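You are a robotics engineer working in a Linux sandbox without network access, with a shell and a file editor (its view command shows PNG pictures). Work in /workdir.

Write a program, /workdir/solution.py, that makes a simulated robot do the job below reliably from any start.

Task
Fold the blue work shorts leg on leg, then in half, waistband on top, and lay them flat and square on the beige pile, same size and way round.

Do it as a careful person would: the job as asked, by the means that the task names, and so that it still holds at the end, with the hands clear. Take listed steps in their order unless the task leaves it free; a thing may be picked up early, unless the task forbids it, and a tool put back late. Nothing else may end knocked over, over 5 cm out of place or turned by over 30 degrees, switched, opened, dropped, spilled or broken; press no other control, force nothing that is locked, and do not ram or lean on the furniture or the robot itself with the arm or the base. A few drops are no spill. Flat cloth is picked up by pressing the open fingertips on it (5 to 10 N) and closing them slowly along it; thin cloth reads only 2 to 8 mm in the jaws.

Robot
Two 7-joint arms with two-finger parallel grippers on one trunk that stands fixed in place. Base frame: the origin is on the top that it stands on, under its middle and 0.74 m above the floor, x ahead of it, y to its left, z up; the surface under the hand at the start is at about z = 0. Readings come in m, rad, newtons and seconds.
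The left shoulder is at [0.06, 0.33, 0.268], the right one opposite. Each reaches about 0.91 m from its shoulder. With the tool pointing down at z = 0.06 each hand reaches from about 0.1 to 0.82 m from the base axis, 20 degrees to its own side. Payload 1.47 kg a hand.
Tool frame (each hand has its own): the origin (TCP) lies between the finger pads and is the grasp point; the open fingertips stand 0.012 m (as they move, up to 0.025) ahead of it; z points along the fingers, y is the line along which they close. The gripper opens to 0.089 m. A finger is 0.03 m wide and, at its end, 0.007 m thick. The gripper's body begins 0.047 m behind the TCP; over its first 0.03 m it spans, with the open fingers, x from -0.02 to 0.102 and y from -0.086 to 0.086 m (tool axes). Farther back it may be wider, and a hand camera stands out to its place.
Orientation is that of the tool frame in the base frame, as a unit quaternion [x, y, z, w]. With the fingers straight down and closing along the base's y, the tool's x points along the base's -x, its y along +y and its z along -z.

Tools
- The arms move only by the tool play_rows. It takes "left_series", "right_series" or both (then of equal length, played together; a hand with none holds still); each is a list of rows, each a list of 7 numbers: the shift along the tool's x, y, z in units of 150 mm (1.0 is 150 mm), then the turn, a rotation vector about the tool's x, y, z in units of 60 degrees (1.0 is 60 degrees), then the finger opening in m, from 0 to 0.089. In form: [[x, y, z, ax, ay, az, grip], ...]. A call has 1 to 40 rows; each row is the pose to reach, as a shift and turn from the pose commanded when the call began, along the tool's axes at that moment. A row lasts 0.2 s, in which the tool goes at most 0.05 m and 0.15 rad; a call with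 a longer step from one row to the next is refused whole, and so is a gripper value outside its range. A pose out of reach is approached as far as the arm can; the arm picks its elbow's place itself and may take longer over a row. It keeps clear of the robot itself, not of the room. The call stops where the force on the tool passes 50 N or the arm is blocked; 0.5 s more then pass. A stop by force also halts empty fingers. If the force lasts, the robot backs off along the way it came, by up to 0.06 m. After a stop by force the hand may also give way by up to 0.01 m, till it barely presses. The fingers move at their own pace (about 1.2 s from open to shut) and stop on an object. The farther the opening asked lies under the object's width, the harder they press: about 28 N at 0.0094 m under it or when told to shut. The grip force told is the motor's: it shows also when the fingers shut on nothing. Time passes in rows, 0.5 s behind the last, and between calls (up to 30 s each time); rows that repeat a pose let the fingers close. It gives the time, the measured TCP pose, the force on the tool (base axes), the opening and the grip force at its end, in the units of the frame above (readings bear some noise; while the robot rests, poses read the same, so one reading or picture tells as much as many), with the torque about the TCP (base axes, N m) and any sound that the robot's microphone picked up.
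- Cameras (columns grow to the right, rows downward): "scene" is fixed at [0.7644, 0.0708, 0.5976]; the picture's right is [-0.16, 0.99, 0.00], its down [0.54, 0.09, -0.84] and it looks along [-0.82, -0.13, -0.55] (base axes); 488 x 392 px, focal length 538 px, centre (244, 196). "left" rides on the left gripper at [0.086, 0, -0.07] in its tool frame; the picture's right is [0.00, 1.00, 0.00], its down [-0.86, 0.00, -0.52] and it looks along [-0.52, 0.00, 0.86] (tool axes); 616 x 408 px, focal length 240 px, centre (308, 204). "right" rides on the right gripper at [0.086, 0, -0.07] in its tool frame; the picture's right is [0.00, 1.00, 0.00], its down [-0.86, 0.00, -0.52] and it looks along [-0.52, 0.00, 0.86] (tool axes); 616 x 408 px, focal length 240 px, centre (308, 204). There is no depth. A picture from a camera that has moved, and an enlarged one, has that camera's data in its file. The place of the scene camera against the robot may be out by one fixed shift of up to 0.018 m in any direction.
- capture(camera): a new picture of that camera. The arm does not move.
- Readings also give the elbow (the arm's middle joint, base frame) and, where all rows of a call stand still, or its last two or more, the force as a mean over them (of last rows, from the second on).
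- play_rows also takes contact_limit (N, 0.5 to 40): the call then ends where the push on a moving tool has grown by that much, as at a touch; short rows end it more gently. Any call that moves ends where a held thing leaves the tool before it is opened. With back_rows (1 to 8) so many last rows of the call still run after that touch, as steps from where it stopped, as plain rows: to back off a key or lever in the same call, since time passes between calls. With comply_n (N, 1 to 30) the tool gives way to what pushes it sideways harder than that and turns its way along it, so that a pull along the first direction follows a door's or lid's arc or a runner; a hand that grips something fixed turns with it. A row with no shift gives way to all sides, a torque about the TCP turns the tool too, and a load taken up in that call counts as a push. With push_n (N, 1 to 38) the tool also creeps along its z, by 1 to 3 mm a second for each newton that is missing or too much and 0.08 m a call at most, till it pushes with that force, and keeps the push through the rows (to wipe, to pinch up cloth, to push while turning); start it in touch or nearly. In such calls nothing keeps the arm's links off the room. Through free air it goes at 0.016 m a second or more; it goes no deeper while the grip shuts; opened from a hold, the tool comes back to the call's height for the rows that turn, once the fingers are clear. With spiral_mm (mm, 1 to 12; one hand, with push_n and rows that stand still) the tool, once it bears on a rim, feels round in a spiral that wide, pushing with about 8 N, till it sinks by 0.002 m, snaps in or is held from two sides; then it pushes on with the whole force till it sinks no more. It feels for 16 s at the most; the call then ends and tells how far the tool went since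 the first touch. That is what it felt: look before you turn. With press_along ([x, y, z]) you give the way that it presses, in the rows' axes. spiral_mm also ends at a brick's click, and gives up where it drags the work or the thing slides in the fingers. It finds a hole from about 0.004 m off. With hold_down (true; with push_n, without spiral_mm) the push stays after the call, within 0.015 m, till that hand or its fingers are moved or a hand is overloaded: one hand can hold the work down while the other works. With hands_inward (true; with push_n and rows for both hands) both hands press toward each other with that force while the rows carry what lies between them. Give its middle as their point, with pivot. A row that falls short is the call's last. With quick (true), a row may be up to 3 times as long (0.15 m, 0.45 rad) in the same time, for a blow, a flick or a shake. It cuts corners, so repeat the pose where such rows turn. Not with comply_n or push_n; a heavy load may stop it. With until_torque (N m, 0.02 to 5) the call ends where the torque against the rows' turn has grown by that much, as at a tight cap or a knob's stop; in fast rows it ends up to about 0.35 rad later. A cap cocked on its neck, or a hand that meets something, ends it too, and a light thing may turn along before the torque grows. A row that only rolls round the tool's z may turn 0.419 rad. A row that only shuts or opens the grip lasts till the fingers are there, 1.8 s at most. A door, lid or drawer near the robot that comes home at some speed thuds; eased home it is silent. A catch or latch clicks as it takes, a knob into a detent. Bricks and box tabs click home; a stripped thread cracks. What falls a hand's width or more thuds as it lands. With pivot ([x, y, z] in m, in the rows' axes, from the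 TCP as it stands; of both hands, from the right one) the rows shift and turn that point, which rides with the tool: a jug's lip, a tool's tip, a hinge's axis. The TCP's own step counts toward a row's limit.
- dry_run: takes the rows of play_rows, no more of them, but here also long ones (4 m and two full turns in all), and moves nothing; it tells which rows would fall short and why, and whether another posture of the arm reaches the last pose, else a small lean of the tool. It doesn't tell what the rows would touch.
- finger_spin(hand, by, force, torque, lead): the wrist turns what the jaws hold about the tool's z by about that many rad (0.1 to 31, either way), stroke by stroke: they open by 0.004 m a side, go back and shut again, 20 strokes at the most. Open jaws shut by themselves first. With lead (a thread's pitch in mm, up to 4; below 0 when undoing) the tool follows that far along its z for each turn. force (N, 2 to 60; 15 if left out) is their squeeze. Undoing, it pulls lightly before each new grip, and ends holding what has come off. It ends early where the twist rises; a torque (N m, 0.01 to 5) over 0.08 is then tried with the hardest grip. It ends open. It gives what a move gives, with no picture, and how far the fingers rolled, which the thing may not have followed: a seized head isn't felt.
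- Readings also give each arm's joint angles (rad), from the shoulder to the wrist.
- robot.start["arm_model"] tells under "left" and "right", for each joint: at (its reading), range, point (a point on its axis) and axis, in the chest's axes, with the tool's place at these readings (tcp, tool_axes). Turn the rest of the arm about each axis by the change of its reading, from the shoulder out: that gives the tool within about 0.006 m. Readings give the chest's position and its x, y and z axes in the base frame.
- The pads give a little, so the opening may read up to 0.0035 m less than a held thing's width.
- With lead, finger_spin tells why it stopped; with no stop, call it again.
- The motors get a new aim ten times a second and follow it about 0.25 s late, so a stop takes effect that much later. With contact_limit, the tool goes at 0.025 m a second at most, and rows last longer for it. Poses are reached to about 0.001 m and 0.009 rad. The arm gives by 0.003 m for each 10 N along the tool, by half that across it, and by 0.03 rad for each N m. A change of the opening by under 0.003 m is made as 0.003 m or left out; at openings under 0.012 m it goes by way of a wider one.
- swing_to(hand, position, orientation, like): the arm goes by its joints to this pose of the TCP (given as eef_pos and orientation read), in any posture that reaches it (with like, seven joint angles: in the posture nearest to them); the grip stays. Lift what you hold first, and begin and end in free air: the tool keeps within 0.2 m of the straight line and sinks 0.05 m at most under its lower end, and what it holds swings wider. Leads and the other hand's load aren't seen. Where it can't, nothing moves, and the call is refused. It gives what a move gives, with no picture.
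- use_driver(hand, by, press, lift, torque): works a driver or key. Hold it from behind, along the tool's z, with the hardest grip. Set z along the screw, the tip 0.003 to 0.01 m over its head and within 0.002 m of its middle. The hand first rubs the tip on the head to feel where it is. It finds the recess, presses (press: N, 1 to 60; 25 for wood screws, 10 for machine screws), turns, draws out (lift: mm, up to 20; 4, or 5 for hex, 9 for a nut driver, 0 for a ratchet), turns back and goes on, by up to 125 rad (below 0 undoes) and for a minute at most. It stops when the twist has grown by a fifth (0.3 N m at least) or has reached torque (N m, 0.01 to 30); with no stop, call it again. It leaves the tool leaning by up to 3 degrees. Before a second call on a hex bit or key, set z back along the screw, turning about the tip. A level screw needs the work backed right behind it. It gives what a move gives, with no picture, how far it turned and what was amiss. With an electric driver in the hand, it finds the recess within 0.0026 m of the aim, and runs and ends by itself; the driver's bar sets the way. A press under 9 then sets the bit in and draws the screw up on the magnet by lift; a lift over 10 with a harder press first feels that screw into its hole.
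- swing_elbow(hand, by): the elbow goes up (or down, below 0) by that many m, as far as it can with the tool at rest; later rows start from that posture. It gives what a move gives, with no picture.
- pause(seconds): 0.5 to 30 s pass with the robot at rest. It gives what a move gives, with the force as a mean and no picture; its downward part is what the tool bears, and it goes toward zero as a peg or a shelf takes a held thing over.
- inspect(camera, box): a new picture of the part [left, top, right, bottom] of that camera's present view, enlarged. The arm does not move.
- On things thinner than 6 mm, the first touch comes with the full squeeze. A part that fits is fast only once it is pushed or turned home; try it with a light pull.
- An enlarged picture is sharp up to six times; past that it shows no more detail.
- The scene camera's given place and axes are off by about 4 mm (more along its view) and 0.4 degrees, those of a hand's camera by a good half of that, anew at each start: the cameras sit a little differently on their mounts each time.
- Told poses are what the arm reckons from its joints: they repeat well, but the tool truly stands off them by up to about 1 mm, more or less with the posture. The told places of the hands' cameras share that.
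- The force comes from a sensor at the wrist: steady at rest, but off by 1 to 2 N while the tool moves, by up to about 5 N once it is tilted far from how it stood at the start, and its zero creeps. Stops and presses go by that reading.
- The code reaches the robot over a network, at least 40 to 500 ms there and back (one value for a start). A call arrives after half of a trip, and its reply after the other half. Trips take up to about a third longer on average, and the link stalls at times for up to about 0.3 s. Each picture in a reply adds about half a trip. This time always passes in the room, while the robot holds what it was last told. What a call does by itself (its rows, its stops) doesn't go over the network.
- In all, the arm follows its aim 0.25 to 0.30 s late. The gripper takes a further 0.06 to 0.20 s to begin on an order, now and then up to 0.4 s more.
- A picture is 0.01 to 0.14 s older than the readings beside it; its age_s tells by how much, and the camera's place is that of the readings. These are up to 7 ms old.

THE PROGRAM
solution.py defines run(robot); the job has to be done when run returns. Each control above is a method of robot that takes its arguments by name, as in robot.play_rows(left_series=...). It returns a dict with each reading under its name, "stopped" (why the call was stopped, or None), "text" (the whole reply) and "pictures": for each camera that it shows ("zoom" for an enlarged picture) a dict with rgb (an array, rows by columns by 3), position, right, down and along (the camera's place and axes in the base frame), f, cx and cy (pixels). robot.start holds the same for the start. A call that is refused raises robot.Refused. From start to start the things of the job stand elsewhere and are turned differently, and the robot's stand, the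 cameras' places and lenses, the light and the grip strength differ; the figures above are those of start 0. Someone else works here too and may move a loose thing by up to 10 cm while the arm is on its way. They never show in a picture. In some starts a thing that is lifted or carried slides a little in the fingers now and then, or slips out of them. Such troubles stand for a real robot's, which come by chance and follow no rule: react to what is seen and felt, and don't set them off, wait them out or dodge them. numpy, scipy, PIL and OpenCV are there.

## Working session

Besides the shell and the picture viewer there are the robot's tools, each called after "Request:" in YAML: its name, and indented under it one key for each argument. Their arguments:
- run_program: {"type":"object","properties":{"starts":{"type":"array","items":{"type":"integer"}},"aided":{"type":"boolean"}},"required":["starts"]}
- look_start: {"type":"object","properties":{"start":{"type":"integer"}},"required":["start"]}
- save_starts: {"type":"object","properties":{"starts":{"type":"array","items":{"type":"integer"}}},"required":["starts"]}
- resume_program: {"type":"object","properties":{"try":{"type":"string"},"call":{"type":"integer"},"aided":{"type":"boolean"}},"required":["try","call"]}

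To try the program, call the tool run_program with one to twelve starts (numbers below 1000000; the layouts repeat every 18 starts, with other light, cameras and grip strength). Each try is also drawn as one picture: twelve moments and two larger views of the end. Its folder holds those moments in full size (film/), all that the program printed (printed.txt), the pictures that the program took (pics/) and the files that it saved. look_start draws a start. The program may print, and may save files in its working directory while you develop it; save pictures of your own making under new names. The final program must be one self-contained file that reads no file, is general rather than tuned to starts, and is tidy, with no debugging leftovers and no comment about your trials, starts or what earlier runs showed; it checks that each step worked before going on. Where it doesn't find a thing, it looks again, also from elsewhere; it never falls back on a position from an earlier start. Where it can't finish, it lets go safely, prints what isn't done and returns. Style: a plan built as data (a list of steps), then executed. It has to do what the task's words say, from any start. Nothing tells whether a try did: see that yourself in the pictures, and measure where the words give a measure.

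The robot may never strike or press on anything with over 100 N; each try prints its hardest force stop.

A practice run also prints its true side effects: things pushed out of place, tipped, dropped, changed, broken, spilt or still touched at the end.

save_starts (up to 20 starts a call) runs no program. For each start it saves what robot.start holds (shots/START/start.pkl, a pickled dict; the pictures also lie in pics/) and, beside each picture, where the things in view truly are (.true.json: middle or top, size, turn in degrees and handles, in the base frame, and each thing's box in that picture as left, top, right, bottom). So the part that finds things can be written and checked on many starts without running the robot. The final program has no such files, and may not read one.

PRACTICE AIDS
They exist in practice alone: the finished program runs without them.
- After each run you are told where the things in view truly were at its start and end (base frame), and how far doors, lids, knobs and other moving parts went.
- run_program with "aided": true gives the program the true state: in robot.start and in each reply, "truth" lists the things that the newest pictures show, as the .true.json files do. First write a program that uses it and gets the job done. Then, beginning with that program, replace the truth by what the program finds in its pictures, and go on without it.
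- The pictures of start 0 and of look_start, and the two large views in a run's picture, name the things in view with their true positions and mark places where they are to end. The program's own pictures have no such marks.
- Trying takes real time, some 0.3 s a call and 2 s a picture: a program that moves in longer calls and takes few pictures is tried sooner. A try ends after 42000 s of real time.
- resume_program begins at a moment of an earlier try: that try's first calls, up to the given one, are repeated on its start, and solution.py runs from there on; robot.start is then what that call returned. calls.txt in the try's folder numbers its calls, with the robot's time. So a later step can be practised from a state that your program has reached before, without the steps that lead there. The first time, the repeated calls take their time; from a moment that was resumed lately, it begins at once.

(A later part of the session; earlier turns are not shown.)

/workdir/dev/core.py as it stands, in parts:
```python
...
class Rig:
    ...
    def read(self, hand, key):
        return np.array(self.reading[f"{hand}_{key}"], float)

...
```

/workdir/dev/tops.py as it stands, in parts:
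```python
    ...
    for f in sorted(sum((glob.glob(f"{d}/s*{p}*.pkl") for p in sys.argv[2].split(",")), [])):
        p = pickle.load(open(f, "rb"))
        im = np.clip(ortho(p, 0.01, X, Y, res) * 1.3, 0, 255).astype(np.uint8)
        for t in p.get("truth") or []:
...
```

Request:
run_program:
  starts: [144,147,148,151,146,160]
  aided: true

```text
start 144: the program ran to its end; ended at 217 s after 96 calls; force stops 0; side effects: none; picture: runs/013_start144/film.png
truly, at the start (base frame, m): blue work shorts middle [0.244, -0.018, 0.027], its own corners (two of the hem, then the upper outer ends) [[0.284, -0.059, 0.002], [0.29, 0.065, 0.001], [0.288, 0.008, 0.013], [0.333, -0.027, 0.001]], the middle of its top edge [0.282, 0.12, 0.034], 24% lying open; folded beige work shorts middle [0.309, -0.406, 0.024], turned -91.0 degrees; folded beige work shorts middle [0.301, -0.406, 0.008], turned -94.0 degrees; leaflet middle [0.761, 0.125, 0.133], turned 90.0 degrees
truly, at the end (base frame, m): blue work shorts middle [0.468, 0.085, 0.008], its own corners (two of the hem, then the upper outer ends) [[0.212, 0.288, 0.011], [0.317, -0.239, 0.017], [0.603, -0.065, 0.004], [0.546, 0.315, 0.008]], the middle of its top edge [0.557, 0.123, 0.002], 76% lying open; folded beige work shorts middle [0.309, -0.406, 0.024], turned -91.0 degrees; folded beige work shorts middle [0.301, -0.406, 0.008], turned -94.0 degrees
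0 s: find the pile and the shorts
13 s: unfold the shorts in the air
95 s: spread them with the waistband flat
120 s: lay them flat by the waistband
trouble: the legs do not lie flat
167 s: lay them flat by the waistband
trouble: the waistband does not lie flat
Not done: lay them flat by the waistband; fold leg on leg; fold them in half and lay them on the pile; check that they lie square on the pile

start 147: the program ran to its end; ended at 216 s after 102 calls; force stops 0; side effects: none; picture: runs/013_start147/film.png
truly, at the start (base frame, m): blue work shorts middle [0.342, -0.21, 0.027], its own corners (two of the hem, then the upper outer ends) [[0.296, -0.174, 0.002], [0.308, -0.298, 0.001], [0.302, -0.24, 0.013], [0.253, -0.213, 0.001]], the middle of its top edge [0.323, -0.351, 0.034], 24% lying open; folded beige work shorts middle [0.342, 0.203, 0.024], turned 98.0 degrees; folded beige work shorts middle [0.348, 0.2, 0.008], turned 96.0 degrees
truly, at the end (base frame, m): blue work shorts middle [0.402, -0.228, 0.005], its own corners (two of the hem, then the upper outer ends) [[0.449, -0.551, 0.012], [0.622, -0.018, -0.056], [0.196, -0.089, 0.015], [0.226, -0.134, 0.032]], the middle of its top edge [0.179, -0.267, 0.017], 66% lying open; folded beige work shorts middle [0.342, 0.203, 0.024], turned 98.0 degrees; folded beige work shorts middle [0.348, 0.2, 0.008], turned 96.0 degrees
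0 s: find the pile and the shorts
10 s: unfold the shorts in the air
64 s: spread them with the waistband flat
trouble: the waistband does not lie flat
87 s: unfold the shorts in the air
128 s: spread them with the waistband flat
149 s: lay them flat by the waistband
190 s: fold leg on leg
trouble: the cloth slipped out
Not done: fold leg on leg; fold them in half and lay them on the pile; check that they lie square on the pile

start 148: the program ran to its end; ended at 394 s after 188 calls; force stops 0; side effects: none; picture: runs/013_start148/film.png
truly, at the start (base frame, m): blue work shorts middle [0.351, -0.213, 0.027], its own corners (two of the hem, then the upper outer ends) [[0.311, -0.172, 0.002], [0.305, -0.296, 0.001], [0.307, -0.239, 0.013], [0.262, -0.204, 0.001]], the middle of its top edge [0.313, -0.351, 0.034], 24% lying open; folded beige work shorts middle [0.349, 0.238, 0.024], turned 78.0 degrees; folded beige work shorts middle [0.351, 0.228, 0.008], turned 75.0 degrees
truly, at the end (base frame, m): blue work shorts middle [0.322, 0.164, 0.04], its own corners (two of the hem, then the upper outer ends) [[0.324, 0.382, 0.033], [0.25, 0.021, 0.001], [0.131, 0.042, 0.009], [0.291, 0.315, 0.048]], the middle of its top edge [0.206, 0.164, 0.071], 37% lying open; folded beige work shorts middle [0.349, 0.238, 0.024], turned 78.0 degrees; folded beige work shorts middle [0.351, 0.228, 0.008], turned 75.0 degrees
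0 s: find the pile and the shorts
10 s: unfold the shorts in the air
64 s: spread them with the waistband flat
89 s: lay them flat by the waistband
trouble: the waistband does not lie flat
130 s: unfold the shorts in the air
trouble: stopped in row 7 (right hand): the held thing left the tool; the commanded pose is now the measured one
150 s: unfold the shorts in the air
223 s: spread them with the waistband flat
248 s: lay them flat by the waistband
292 s: fold leg on leg
344 s: fold them in half and lay them on the pile
384 s: check that they lie square on the pile
trouble: the shorts do not lie folded on the pile
Not done: check that they lie square on the pile

start 151: the program ran to its end; ended at 190 s after 97 calls; force stops 0; side effects: none; picture: runs/013_start151/film.png
truly, at the start (base frame, m): blue work shorts middle [0.257, -0.231, 0.027], its own corners (two of the hem, then the upper outer ends) [[0.221, -0.186, 0.001], [0.205, -0.31, 0.001], [0.212, -0.252, 0.013], [0.17, -0.214, 0.001]], the middle of its top edge [0.208, -0.365, 0.033], 24% lying open; folded beige work shorts middle [0.32, 0.16, 0.024], turned 105.0 degrees; folded beige work shorts middle [0.328, 0.153, 0.008], turned 102.0 degrees
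truly, at the end (base frame, m): blue work shorts middle [0.38, -0.417, 0.018], its own corners (two of the hem, then the upper outer ends) [[0.376, -0.42, 0.054], [0.4, -0.119, 0.009], [0.495, -0.331, 0.014], [0.501, -0.589, 0.014]], the middle of its top edge [0.438, -0.459, 0.009], 34% lying open; folded beige work shorts middle [0.32, 0.16, 0.024], turned 105.0 degrees; folded beige work shorts middle [0.328, 0.153, 0.008], turned 102.0 degrees
0 s: find the pile and the shorts
8 s: unfold the shorts in the air
65 s: spread them with the waistband flat
88 s: lay them flat by the waistband
trouble: an end of the waistband is tucked in
91 s: unfold the shorts in the air
trouble: the cloth slipped out
117 s: unfold the shorts in the air
177 s: spread them with the waistband flat
trouble: stopped in row 12 (left hand): the held thing left the tool; the commanded pose is now the measured one
Not done: spread them with the waistband flat; lay them flat by the waistband; fold leg on leg; fold them in half and lay them on the pile; check that they lie square on the pile

start 146: the program ran to its end; ended at 184 s after 92 calls; force stops 0; side effects: none; picture: runs/013_start146/film.png
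truly, at the start (base frame, m): blue work shorts middle [0.183, -0.095, 0.027], its own corners (two of the hem, then the upper outer ends) [[0.177, -0.037, 0.002], [0.096, -0.132, 0.001], [0.133, -0.088, 0.013], [0.119, -0.033, 0.001]], the middle of its top edge [0.069, -0.18, 0.033], 24% lying open; folded beige work shorts middle [0.482, 0.339, 0.024], turned 63.0 degrees; folded beige work shorts middle [0.484, 0.324, 0.008], turned 61.0 degrees
truly, at the end (base frame, m): blue work shorts middle [0.329, -0.14, 0.027], its own corners (two of the hem, then the upper outer ends) [[0.185, -0.182, 0.003], [0.415, 0.0, 0.004], [0.368, -0.14, 0.001], [0.286, -0.041, 0.022]], the middle of its top edge [0.272, -0.217, 0.006], 18% lying open; folded beige work shorts middle [0.482, 0.339, 0.024], turned 63.0 degrees; folded beige work shorts middle [0.484, 0.324, 0.008], turned 61.0 degrees
0 s: find the pile and the shorts
12 s: unfold the shorts in the air
64 s: spread them with the waistband flat
trouble: the waistband does not lie flat
90 s: unfold the shorts in the air
143 s: spread them with the waistband flat
trouble: stopped in row 7 (left hand): the arm was blocked (hand on something outside); the commanded pose is now the measured one
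159 s: unfold the shorts in the air
trouble: stopped in row 4 (left hand): the arm was blocked; the commanded pose is now the measured one
trouble: stopped in row 3 (left hand): the arm was blocked; the commanded pose is now the measured one
165 s: unfold the shorts in the air
trouble: stopped in row 3 (left hand): the arm was blocked; the commanded pose is now the measured one
168 s: unfold the shorts in the air
trouble: stopped in row 2 (left hand): the arm was blocked; the commanded pose is now the measured one
172 s: unfold the shorts in the air
trouble: stopped in row 2 (left hand): the arm was blocked; the commanded pose is now the measured one
175 s: unfold the shorts in the air
trouble: stopped in row 3 (left hand): the arm was blocked; the commanded pose is now the measured one
Not done: unfold the shorts in the air; spread them with the waistband flat; lay them flat by the waistband; fold leg on leg; fold them in half and lay them on the pile; check that they lie square on the pile

start 160: the program ran to its end; ended at 204 s after 96 calls; force stops 0; side effects: none; picture: runs/013_start160/film.png
truly, at the start (base frame, m): blue work shorts middle [0.286, -0.116, 0.027], its own corners (two of the hem, then the upper outer ends) [[0.238, -0.085, 0.002], [0.261, -0.207, 0.001], [0.249, -0.15, 0.013], [0.198, -0.127, 0.001]], the middle of its top edge [0.281, -0.258, 0.033], 24% lying open; folded beige work shorts middle [0.375, 0.363, 0.024], turned 80.0 degrees; folded beige work shorts middle [0.379, 0.354, 0.008], turned 78.0 degrees
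truly, at the end (base frame, m): blue work shorts middle [0.348, 0.279, 0.037], its own corners (two of the hem, then the upper outer ends) [[0.338, 0.494, 0.039], [0.31, 0.157, 0.001], [0.157, 0.186, 0.004], [0.297, 0.44, 0.06]], the middle of its top edge [0.235, 0.307, 0.058], 42% lying open; folded beige work shorts middle [0.375, 0.363, 0.024], turned 80.0 degrees; folded beige work shorts middle [0.379, 0.354, 0.008], turned 78.0 degrees
truly, parts that move: lift winch crank turns from 0 (shut) to 360 (open) degrees: 0 at the start, 0 to 0 on the way, 0 at the end
0 s: find the pile and the shorts
12 s: unfold the shorts in the air
55 s: spread them with the waistband flat
77 s: lay them flat by the waistband
116 s: fold leg on leg
161 s: fold them in half and lay them on the pile
195 s: check that they lie square on the pile
trouble: the shorts do not lie folded on the pile
Not done: check that they lie square on the pile
```

```bash
cd /workdir; for s in 144 146 147 148 151 160; do echo "=== $s"; grep -v "\]   \.\|\] pic\|tip1\|survey\|stretch\|\] end" runs/013_start$s/log.txt | sed 's/np.float64//g; s/array//g' | cut -c1-200; done
```

```text
=== 144
[0 t0.0] == look_round
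[4 t8.4] round [ 0.293 -0.165] [0.69 1.11] [ 0.458 -0.242] 3.0958244785515054 1.0 [0.36 0.08] {}
[5 t12.7] == hang_by_hems
[10 t24.0] pinch {'left': (([ 0.337, -0.127,  0.029]), ([-1.9, -0.2,  6.6]), (0.0))}
[13 t32.2] pinch {'left': (([ 0.341, -0.124,  0.03 ]), ([1.2, 0.9, 7.8]), (4.0))}
[20 t45.0] tip2 [0.407 0.084 0.33 ]
[22 t51.4] took 3.6
[22 t51.4] span 0.5019894321596821
[30 t66.2] tip2 [0.305 0.127 0.24 ]
[32 t72.4] took 2.3
[32 t72.4] span 0.5992044475802896
[40 t88.2] tip2 [0.346 0.071 0.195]
[42 t95.3] took 3.6
[42 t95.3] span 0.6402489359616303
[42 t95.3] == spread_by_hems
[42 t95.3] place 0.588034290908493 [0.235 0.12 ] 0.0
[54 t120.1] hips 0.00611109908779381 (([0.573, 0.096]), (3.0583945681688185))
[54 t120.1] == lay_by_waist
[54 t120.1] hips 0.00611109908779381 (([0.573, 0.096]), (3.0583945681688185))
[54 t120.1] corner [0.    0.169]
[54 t120.1] corner [-0.014 -0.155]
[57 t130.7] pinch {'left': (([0.571, 0.25 , 0.028]), ([-1.1, -0.4,  5.4]), (10.4)), 'right': (([ 0.561, -0.041,  0.029]), ([-0.2,  0.3,  6.3]), (6.5))}
[57 t130.7] place 0.4497757690112866 [0.61 0.12] 3.316125578789226
[63 t141.9] hang
[73 t162.3] hips 0.006271163398778267 (([0.635, 0.108]), (-3.1311573744401757))
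[73 t162.3] covered 0.8155619596541787
[73 t162.3] TROUBLE the legs do not lie flat
[73 t162.3] == recover
[77 t166.8] hips 0.006022170027711206 (([0.635, 0.109]), (-3.128080564021875))
[77 t166.8] corner [ 0.005 -0.177]
[77 t166.8] corner [0.002 0.221]
[77 t166.8] == lay_by_waist
[77 t166.8] hips 0.006022170027711206 (([0.635, 0.109]), (-3.128080564021875))
[77 t166.8] corner [0.002 0.221]
[77 t166.8] corner [ 0.005 -0.177]
[80 t181.7] pinch {'left': (([0.617, 0.313, 0.027]), ([0.2, 0. , 6.1]), (4.3)), 'right': (([ 0.618, -0.05 ,  0.027]), ([-1.2, -0.6,  6.1]), (2.3))}
[80 t181.7] place 0.4497757690112866 [0.61 0.12] 3.316125578789226
[84 t190.7] hang
[94 t212.2] hips 0.01444412678129069 (([0.632, 0.063]), (-3.1065031867288635))
[94 t212.2] TROUBLE the waistband does not lie flat
=== 146
[0 t0.0] == look_round
[4 t8.2] round [0.263 0.114] [0.69  1.103] [0.29  0.262] -0.4816280132665831 1.0 [ 0.351 -0.009] {}
[5 t11.6] == hang_by_hems
[9 t20.6] pinch {'right': (([0.201, 0.051, 0.035]), ([ 0.3, -0.1,  8. ]), (6.4))}
[16 t33.2] tip2 [0.409 0.067 0.3  ]
[18 t40.0] took 2.6
[18 t40.0] span 0.5381421559402312
[26 t54.6] tip2 [ 0.294 -0.009  0.19 ]
[29 t64.1] took 3.2
[29 t64.1] span 0.6475197680380114
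[29 t64.1] == spread_by_hems
[29 t64.1] place -0.31735420279211024 [0.145 0.18 ] 0.0
[41 t87.0] hips 0.01887118067237121 (([0.305, 0.044]), (2.731015178390005))
[41 t87.0] TROUBLE the waistband does not lie flat
[41 t87.0] == recover
[44 t89.6] hips 0.01889180201275725 (([0.305, 0.045]), (2.7370445939583696))
[44 t89.6] == hang_by_hems
[48 t100.0] pinch {'right': (([ 0.123, -0.119,  0.032]), ([-0.1,  0.2,  7.4]), (6.4))}
[55 t111.4] tip2 [0.312 0.03  0.25 ]
[57 t119.6] took 2.9
[57 t119.6] span 0.5815450197534151
[65 t133.9] tip2 [ 0.288 -0.008  0.17 ]
[67 t142.7] took 3.2
[67 t142.7] span 0.6672290835987291
[67 t142.7] == spread_by_hems
[67 t142.7] place -0.31735420279211024 [0.145 0.18 ] 0.0
[72 t152.7] TROUBLE stopped in row 7 (left hand): the arm was blocked (hand on something outside); the commanded pose is now the measured one
[72 t152.7] == recover
[74 t159.2] == hang_by_hems
[75 t160.6] TROUBLE stopped in row 4 (left hand): the arm was blocked; the commanded pose is now the measured one
[75 t160.6] == recover
[77 t162.9] TROUBLE stopped in row 3 (left hand): the arm was blocked; the commanded pose is now the measured one
[77 t162.9] == recover
[79 t165.2] == hang_by_hems
[80 t166.3] TROUBLE stopped in row 3 (left hand): the arm was blocked; the commanded pose is now the measured one
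[80 t166.3] == recover
[82 t168.5] == hang_by_hems
[83 t169.5] TROUBLE stopped in row 2 (left hand): the arm was blocked; the commanded pose is now the measured one
[83 t169.5] == recover
[85 t171.7] == hang_by_hems
[86 t172.8] TROUBLE stopped in row 2 (left hand): the arm was blocked; the commanded pose is now the measured one
[86 t172.8] == recover
[88 t175.0] == hang_by_hems
[89 t176.1] TROUBLE stopped in row 3 (left hand): the arm was blocked; the commanded pose is now the measured one
=== 147
[0 t0.0] == look_round
[4 t6.9] round [ 0.256 -0.082] [0.69  1.088] [0.231 0.035] 0.13805292098078326 1.0 [ 0.345 -0.285] {'left': (([-0.017,  1.   ]), (0.37750000000001244))}
[5 t9.6] == hang_by_hems
[9 t18.3] pinch {'right': (([ 0.254, -0.094,  0.033]), ([-0.1,  0.4,  6.1]), (9.6))}
[20 t34.0] tip2 [ 0.402 -0.23   0.33 ]
[22 t40.1] took 3.6
[22 t40.1] span 0.50323160671802
[33 t57.4] tip2 [ 0.313 -0.211  0.195]
[35 t63.8] took 3.6
[35 t63.8] span 0.6387146937404838
[35 t63.8] == spread_by_hems
[35 t63.8] place 0.7000000000000002 [ 0.145 -0.27 ] 0.0
[45 t84.2] hips 0.03072326840878275 (([ 0.256, -0.306]), (-2.9749179502287575))
[45 t84.2] TROUBLE the waistband does not lie flat
[45 t84.2] == recover
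[48 t86.6] hips 0.028515107942256403 (([ 0.249, -0.298]), (-2.927028566164892))
[48 t86.6] == hang_by_hems
[52 t100.6] pinch {'right': (([ 0.145, -0.561,  0.028]), ([1. , 0.5, 6. ]), (4.0))}
[63 t118.4] tip2 [ 0.447 -0.264  0.175]
[65 t127.5] took 3.3
[65 t127.5] span 0.6602176232122253
[65 t127.5] == spread_by_hems
[65 t127.5] place 0.7000000000000002 [ 0.145 -0.27 ] 0.0
[77 t149.3] hips 0.003794379344760993 (([ 0.492, -0.248]), (-3.0572461681681844))
[77 t149.3] == lay_by_waist
[77 t149.3] hips 0.003794379344760993 (([ 0.492, -0.248]), (-3.0572461681681844))
[77 t149.3] corner [0.    0.174]
[77 t149.3] corner [ 0.005 -0.179]
[81 t164.0] pinch {'left': (([ 0.464, -0.094,  0.029]), ([-1.5, -0.3,  6.2]), (4.3)), 'right': (([ 0.487, -0.413,  0.028]), ([-0.2, -0.3,  6. ]), (9.6))}
[81 t164.0] place 0.539174722362425 [ 0.22  -0.285] 0.0
[85 t172.6] hang
[95 t189.8] hips 0.004913002829381915 (([ 0.188, -0.276]), (-0.028434768960678092))
[95 t189.8] covered 0.9967532467532467
[95 t189.8] == fold_legs
[95 t189.8] corner [ 0.015 -0.181]
[95 t189.8] corner [0.007 0.186]
[98 t205.8] pinch {'right': (([ 0.203, -0.441,  0.032]), ([1.3, 0.1, 5.9]), (3.3))}
[99 t210.2] TROUBLE the cloth slipped out
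=== 148
[0 t0.0] == look_round
[4 t7.0] round [0.255 0.015] [0.69 1.11] [0.186 0.121] -0.22350602149554533 1.0 [ 0.34 -0.22] {'left': (([-0.,  1.]), (0.49000000000001337))}
[5 t9.6] == hang_by_hems
[9 t18.4] pinch {'right': (([ 0.276, -0.088,  0.032]), ([0.6, 0.6, 6.2]), (3.9))}
[19 t34.2] tip2 [ 0.478 -0.12   0.335]
[21 t39.1] took 2.9
[21 t39.1] span 0.5075872535830662
[31 t55.3] tip2 [ 0.309 -0.2    0.195]
[33 t64.4] took 4.4
[33 t64.4] span 0.6392403069269021
[33 t64.4] == spread_by_hems
[33 t64.4] place 0.6583012490016464 [ 0.145 -0.225] 0.0
[45 t88.7] hips 0.008013634434970591 (([ 0.465, -0.24 ]), (3.0974410213283807))
[45 t88.7] == lay_by_waist
[45 t88.7] hips 0.008013634434970591 (([ 0.465, -0.24 ]), (3.0974410213283807))
[45 t88.7] corner [0.003 0.18 ]
[45 t88.7] corner [ 0.009 -0.198]
[49 t102.2] pinch {'left': (([ 0.455, -0.077,  0.029]), ([ 0.7, -0.7,  6.2]), (3.1)), 'right': (([ 0.433, -0.421,  0.029]), ([-0.6,  0.1,  6.8]), (3.1))}
[49 t102.2] place 0.48682313134897254 [ 0.25  -0.225] 0.0
[52 t109.3] hang
[63 t126.5] hips 0.013170078526379076 (([ 0.232, -0.232]), (-0.01967434371008636))
[63 t126.5] TROUBLE the waistband does not lie flat
[63 t126.5] == recover
[67 t129.8] hips 0.013264610748820255 (([ 0.232, -0.229]), (-0.034827431752977756))
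[67 t129.8] == hang_by_hems
[71 t143.9] pinch {'right': (([ 0.271, -0.064,  0.029]), ([ 0.6, -0.2,  5.4]), (2.3))}
[72 t146.0] TROUBLE stopped in row 7 (right hand): the held thing left the tool; the commanded pose is now the measured one
[72 t146.0] == recover
[76 t149.8] hips 0.012062389178900495 (([ 0.236, -0.197]), (-0.054016566362175666))
[76 t149.8] == hang_by_hems
[80 t158.7] pinch {'right': (([ 0.56 , -0.479,  0.032]), ([0.3, 0.1, 0.4]), (0.0))}
[83 t173.1] pinch {'right': (([ 0.562, -0.48 ,  0.027]), ([-1.3,  1.9,  8.4]), (0.0))}
[86 t181.0] pinch {'right': (([ 0.56 , -0.48 ,  0.027]), ([0.6, 1.8, 7.8]), (3.6))}
[96 t196.7] tip2 [ 0.382 -0.232  0.25 ]
[98 t201.5] took 2.3
[98 t201.5] span 0.5808123965619191
[109 t217.9] tip2 [ 0.278 -0.23   0.185]
[111 t222.8] took 2.3
[111 t222.8] span 0.6507460948787938
[111 t222.8] == spread_by_hems
[111 t222.8] place 0.6589047083465583 [ 0.145 -0.225] 0.0
[124 t248.1] hips 0.001908080579608332 (([ 0.48 , -0.221]), (3.0751962197839937))
[124 t248.1] == lay_by_waist
[124 t248.1] hips 0.001908080579608332 (([ 0.48 , -0.221]), (3.0751962197839937))
[124 t248.1] corner [0.001 0.174]
[124 t248.1] corner [ 0.003 -0.179]
[128 t263.2] pinch {'left': (([ 0.474, -0.062,  0.028]), ([-0.6, -0.5,  5.2]), (3.1)), 'right': (([ 0.451, -0.383,  0.028]), ([-1.1,  0.2,  6.7]), (5.2))}
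[128 t263.2] place 0.48682313134897254 [ 0.25  -0.225] 0.0
[132 t271.6] hang
[143 t291.5] hips 0.008934916280160358 (([ 0.228, -0.228]), (-0.0782472256311415))
[143 t291.5] covered 0.9705882352941176
[143 t291.5] == fold_legs
[143 t291.5] corner [ 0.008 -0.177]
[143 t291.5] corner [0.011 0.197]
[147 t300.3] pinch {'right': (([ 0.234, -0.388,  0.031]), ([ 0.9, -0.8,  6.5]), (6.5))}
[155 t313.3] hem [ 0.137 -0.257]
[159 t327.0] pinch {'right': (([ 0.353, -0.479,  0.027]), ([1.1, 1. , 5.3]), (4.4))}
[167 t344.1] strip 0.003687485571735954 (([-0.011,  0.041]), (-0.12657632837352306))
[167 t344.1] == fold_onto_pile
[167 t344.1] edges [0.014 0.27 ]
[171 t355.0] pinch {'left': (([0.53 , 0.005, 0.028]), ([-0.2, -0.3,  7.6]), (4.4)), 'right': (([ 0.486, -0.204,  0.03 ]), ([0.6, 0.5, 7.6]), (10.9))}
[174 t367.7] pinch {'left': (([0.528, 0.004, 0.029]), ([ 0.4, -1.2, 10.3]), (6.0)), 'right': (([ 0.486, -0.204,  0.03 ]), ([0.6, 0. , 7.5]), (10.4))}
[175 t371.2] hang 1.3560774733365228
[177 t376.7] there 0.8203112153441278
[180 t384.1] == check_result
[186 t390.9] fit 0.014355976217571658 0.08135 0.0021875
[186 t390.9] TROUBLE the shorts do not lie folded on the pile
=== 151
[0 t0.0] == look_round
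[4 t5.5] round [ 0.21  -0.139] [0.69  1.103] [ 0.234 -0.026] 0.24695138106456715 1.0 [ 0.34 -0.28] {'left': (([-0.,  1.]), (0.33250000000001206))}
[5 t8.1] == hang_by_hems
[11 t20.1] pinch {'right': (([ 0.197, -0.098,  0.034]), ([-0.2,  0.2,  6. ]), (5.6))}
[19 t31.5] tip2 [ 0.411 -0.193  0.335]
[21 t39.6] took 3.2
[21 t39.6] span 0.5007348499954841
[32 t56.8] tip2 [ 0.343 -0.28   0.195]
[34 t65.4] took 3.6
[34 t65.4] span 0.6426064269831108
[34 t65.4] == spread_by_hems
[34 t65.4] place 0.7000000000000002 [ 0.145 -0.315] 0.0
[48 t88.3] hips 0.010999377482673612 (([ 0.484, -0.341]), (3.019616632797442))
[48 t88.3] == lay_by_waist
[48 t88.3] hips 0.010999377482673612 (([ 0.484, -0.341]), (3.019616632797442))
[48 t88.3] corner [-0.001  0.183]
[48 t88.3] TROUBLE an end of the waistband is tucked in
[48 t88.3] == recover
[51 t90.8] hips 0.011066498858263097 (([ 0.484, -0.34 ]), (3.0263724414620414))
[51 t90.8] == hang_by_hems
[57 t102.8] pinch {'right': (([0.11 , 0.001, 0.027]), ([ 0.2, -0.2,  5.3]), (0.0))}
[60 t106.8] pinch {'right': (([ 0.109, -0.001,  0.036]), ([0.1, 0. , 0.1]), (64.4))}
[61 t111.4] TROUBLE the cloth slipped out
[61 t111.4] == recover
[66 t117.0] hips 0.010855155552688758 (([ 0.485, -0.341]), (3.023028271921543))
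[66 t117.0] == hang_by_hems
[70 t132.1] pinch {'right': (([ 0.11 , -0.637,  0.027]), ([-0.8,  0.5,  5.4]), (4.4))}
[81 t149.4] tip2 [ 0.459 -0.323  0.16 ]
[83 t157.0] took 0.8
[91 t168.8] tip2 [ 0.426 -0.363  0.14 ]
[93 t177.2] took 2.0
[93 t177.2] span 0.6942355940169015
[93 t177.2] == spread_by_hems
[93 t177.2] place 0.7000000000000002 [ 0.145 -0.315] 0.0
[94 t181.6] TROUBLE stopped in row 12 (left hand): the held thing left the tool; the commanded pose is now the measured one
=== 160
[0 t0.0] == look_round
[4 t8.0] round [0.253 0.121] [0.705 1.103] [0.217 0.238] -0.18327938517027675 1.0 [ 0.344 -0.112] {}
[5 t11.5] == hang_by_hems
[9 t20.1] pinch {'right': (([ 0.207, -0.012,  0.036]), ([0.8, 1.9, 7.2]), (5.6))}
[16 t31.2] tip2 [ 0.337 -0.042  0.355]
[18 t37.2] took 3.5
[18 t37.2] span 0.47899111682785933
[26 t50.0] tip2 [ 0.295 -0.093  0.2  ]
[28 t54.7] took 2.4
[28 t54.7] span 0.6349604790851159
[28 t54.7] == spread_by_hems
[28 t54.7] place 0.6008840691536832 [ 0.205 -0.135] 0.0
[40 t77.3] hips 0.0015382583901221566 (([ 0.537, -0.165]), (3.0529762623498957))
[40 t77.3] == lay_by_waist
[40 t77.3] hips 0.0015382583901221566 (([ 0.537, -0.165]), (3.0529762623498957))
[40 t77.3] corner [0.003 0.186]
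[40 t77.3] corner [ 0.006 -0.186]
[43 t90.8] pinch {'left': (([0.535, 0.005, 0.028]), ([ 0.5, -0.1,  6.1]), (2.8)), 'right': (([ 0.502, -0.332,  0.028]), ([0. , 0.3, 6.2]), (2.8))}
[43 t90.8] place 0.5116384428234527 [ 0.235 -0.21 ] 0.3490658503988659
[46 t97.7] hang
[56 t116.5] hips 0.0027649750630374765 (([ 0.228, -0.219]), (0.30169987018321587))
[56 t116.5] covered 1.0
[56 t116.5] == fold_legs
[56 t116.5] corner [ 0.005 -0.183]
[56 t116.5] corner [0.007 0.194]
[59 t123.8] pinch {'right': (([ 0.298, -0.373,  0.03 ]), ([2.1, 0.9, 6.2]), (7.7))}
[66 t134.7] hem [ 0.178 -0.25 ]
[70 t144.8] pinch {'right': (([ 0.469, -0.387,  0.027]), ([-0.4,  1.3,  5.3]), (3.5))}
[78 t160.7] strip 0.004571165858936702 (([-0.002,  0.019]), (0.01946818746757417))
[78 t160.7] == fold_onto_pile
[78 t160.7] edges [-0.007  0.272]
[81 t170.3] pinch {'left': (([0.393, 0.119, 0.028]), ([ 0.2, -0.9,  7.3]), (3.8)), 'right': (([ 0.467, -0.104,  0.029]), ([-0.8,  0. ,  8. ]), (9.5))}
[84 t179.4] pinch {'left': (([0.391, 0.121, 0.028]), ([2.1, 0.4, 8.9]), (11.2)), 'right': (([ 0.467, -0.104,  0.029]), ([-0.7, -0.1,  8.1]), (9.5))}
[85 t183.1] hang 0.25300059005815173
[87 t188.2] there 0.28699153456261633
[89 t195.1] == check_result
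[94 t200.9] fit 0.015181058314587747 0.08963750000000001 0.0026625
[94 t200.9] TROUBLE the shorts do not lie folded on the pile
```

```bash
cd /workdir; python3 - <<'E'
import re
s=open('dev/tops.py').read()
if 'FREE' not in s:
    s=s.replace('''        p = pickle.load(open(f, "rb"))''','''        p = pickle.load(open(f, "rb"))
        if "scene" in f or (os.environ.get("FREE") and p["position"][2] < 0.6): continue''')
    open('dev/tops.py','w').write(s)
E
FREE=1 YR="(-0.7,0.5)" COLS=5 python3 dev/tops.py 013 "t_wide,t_waist,t_legs,t_pile,t_recover" 0.0031
```

```text
(no output)
```

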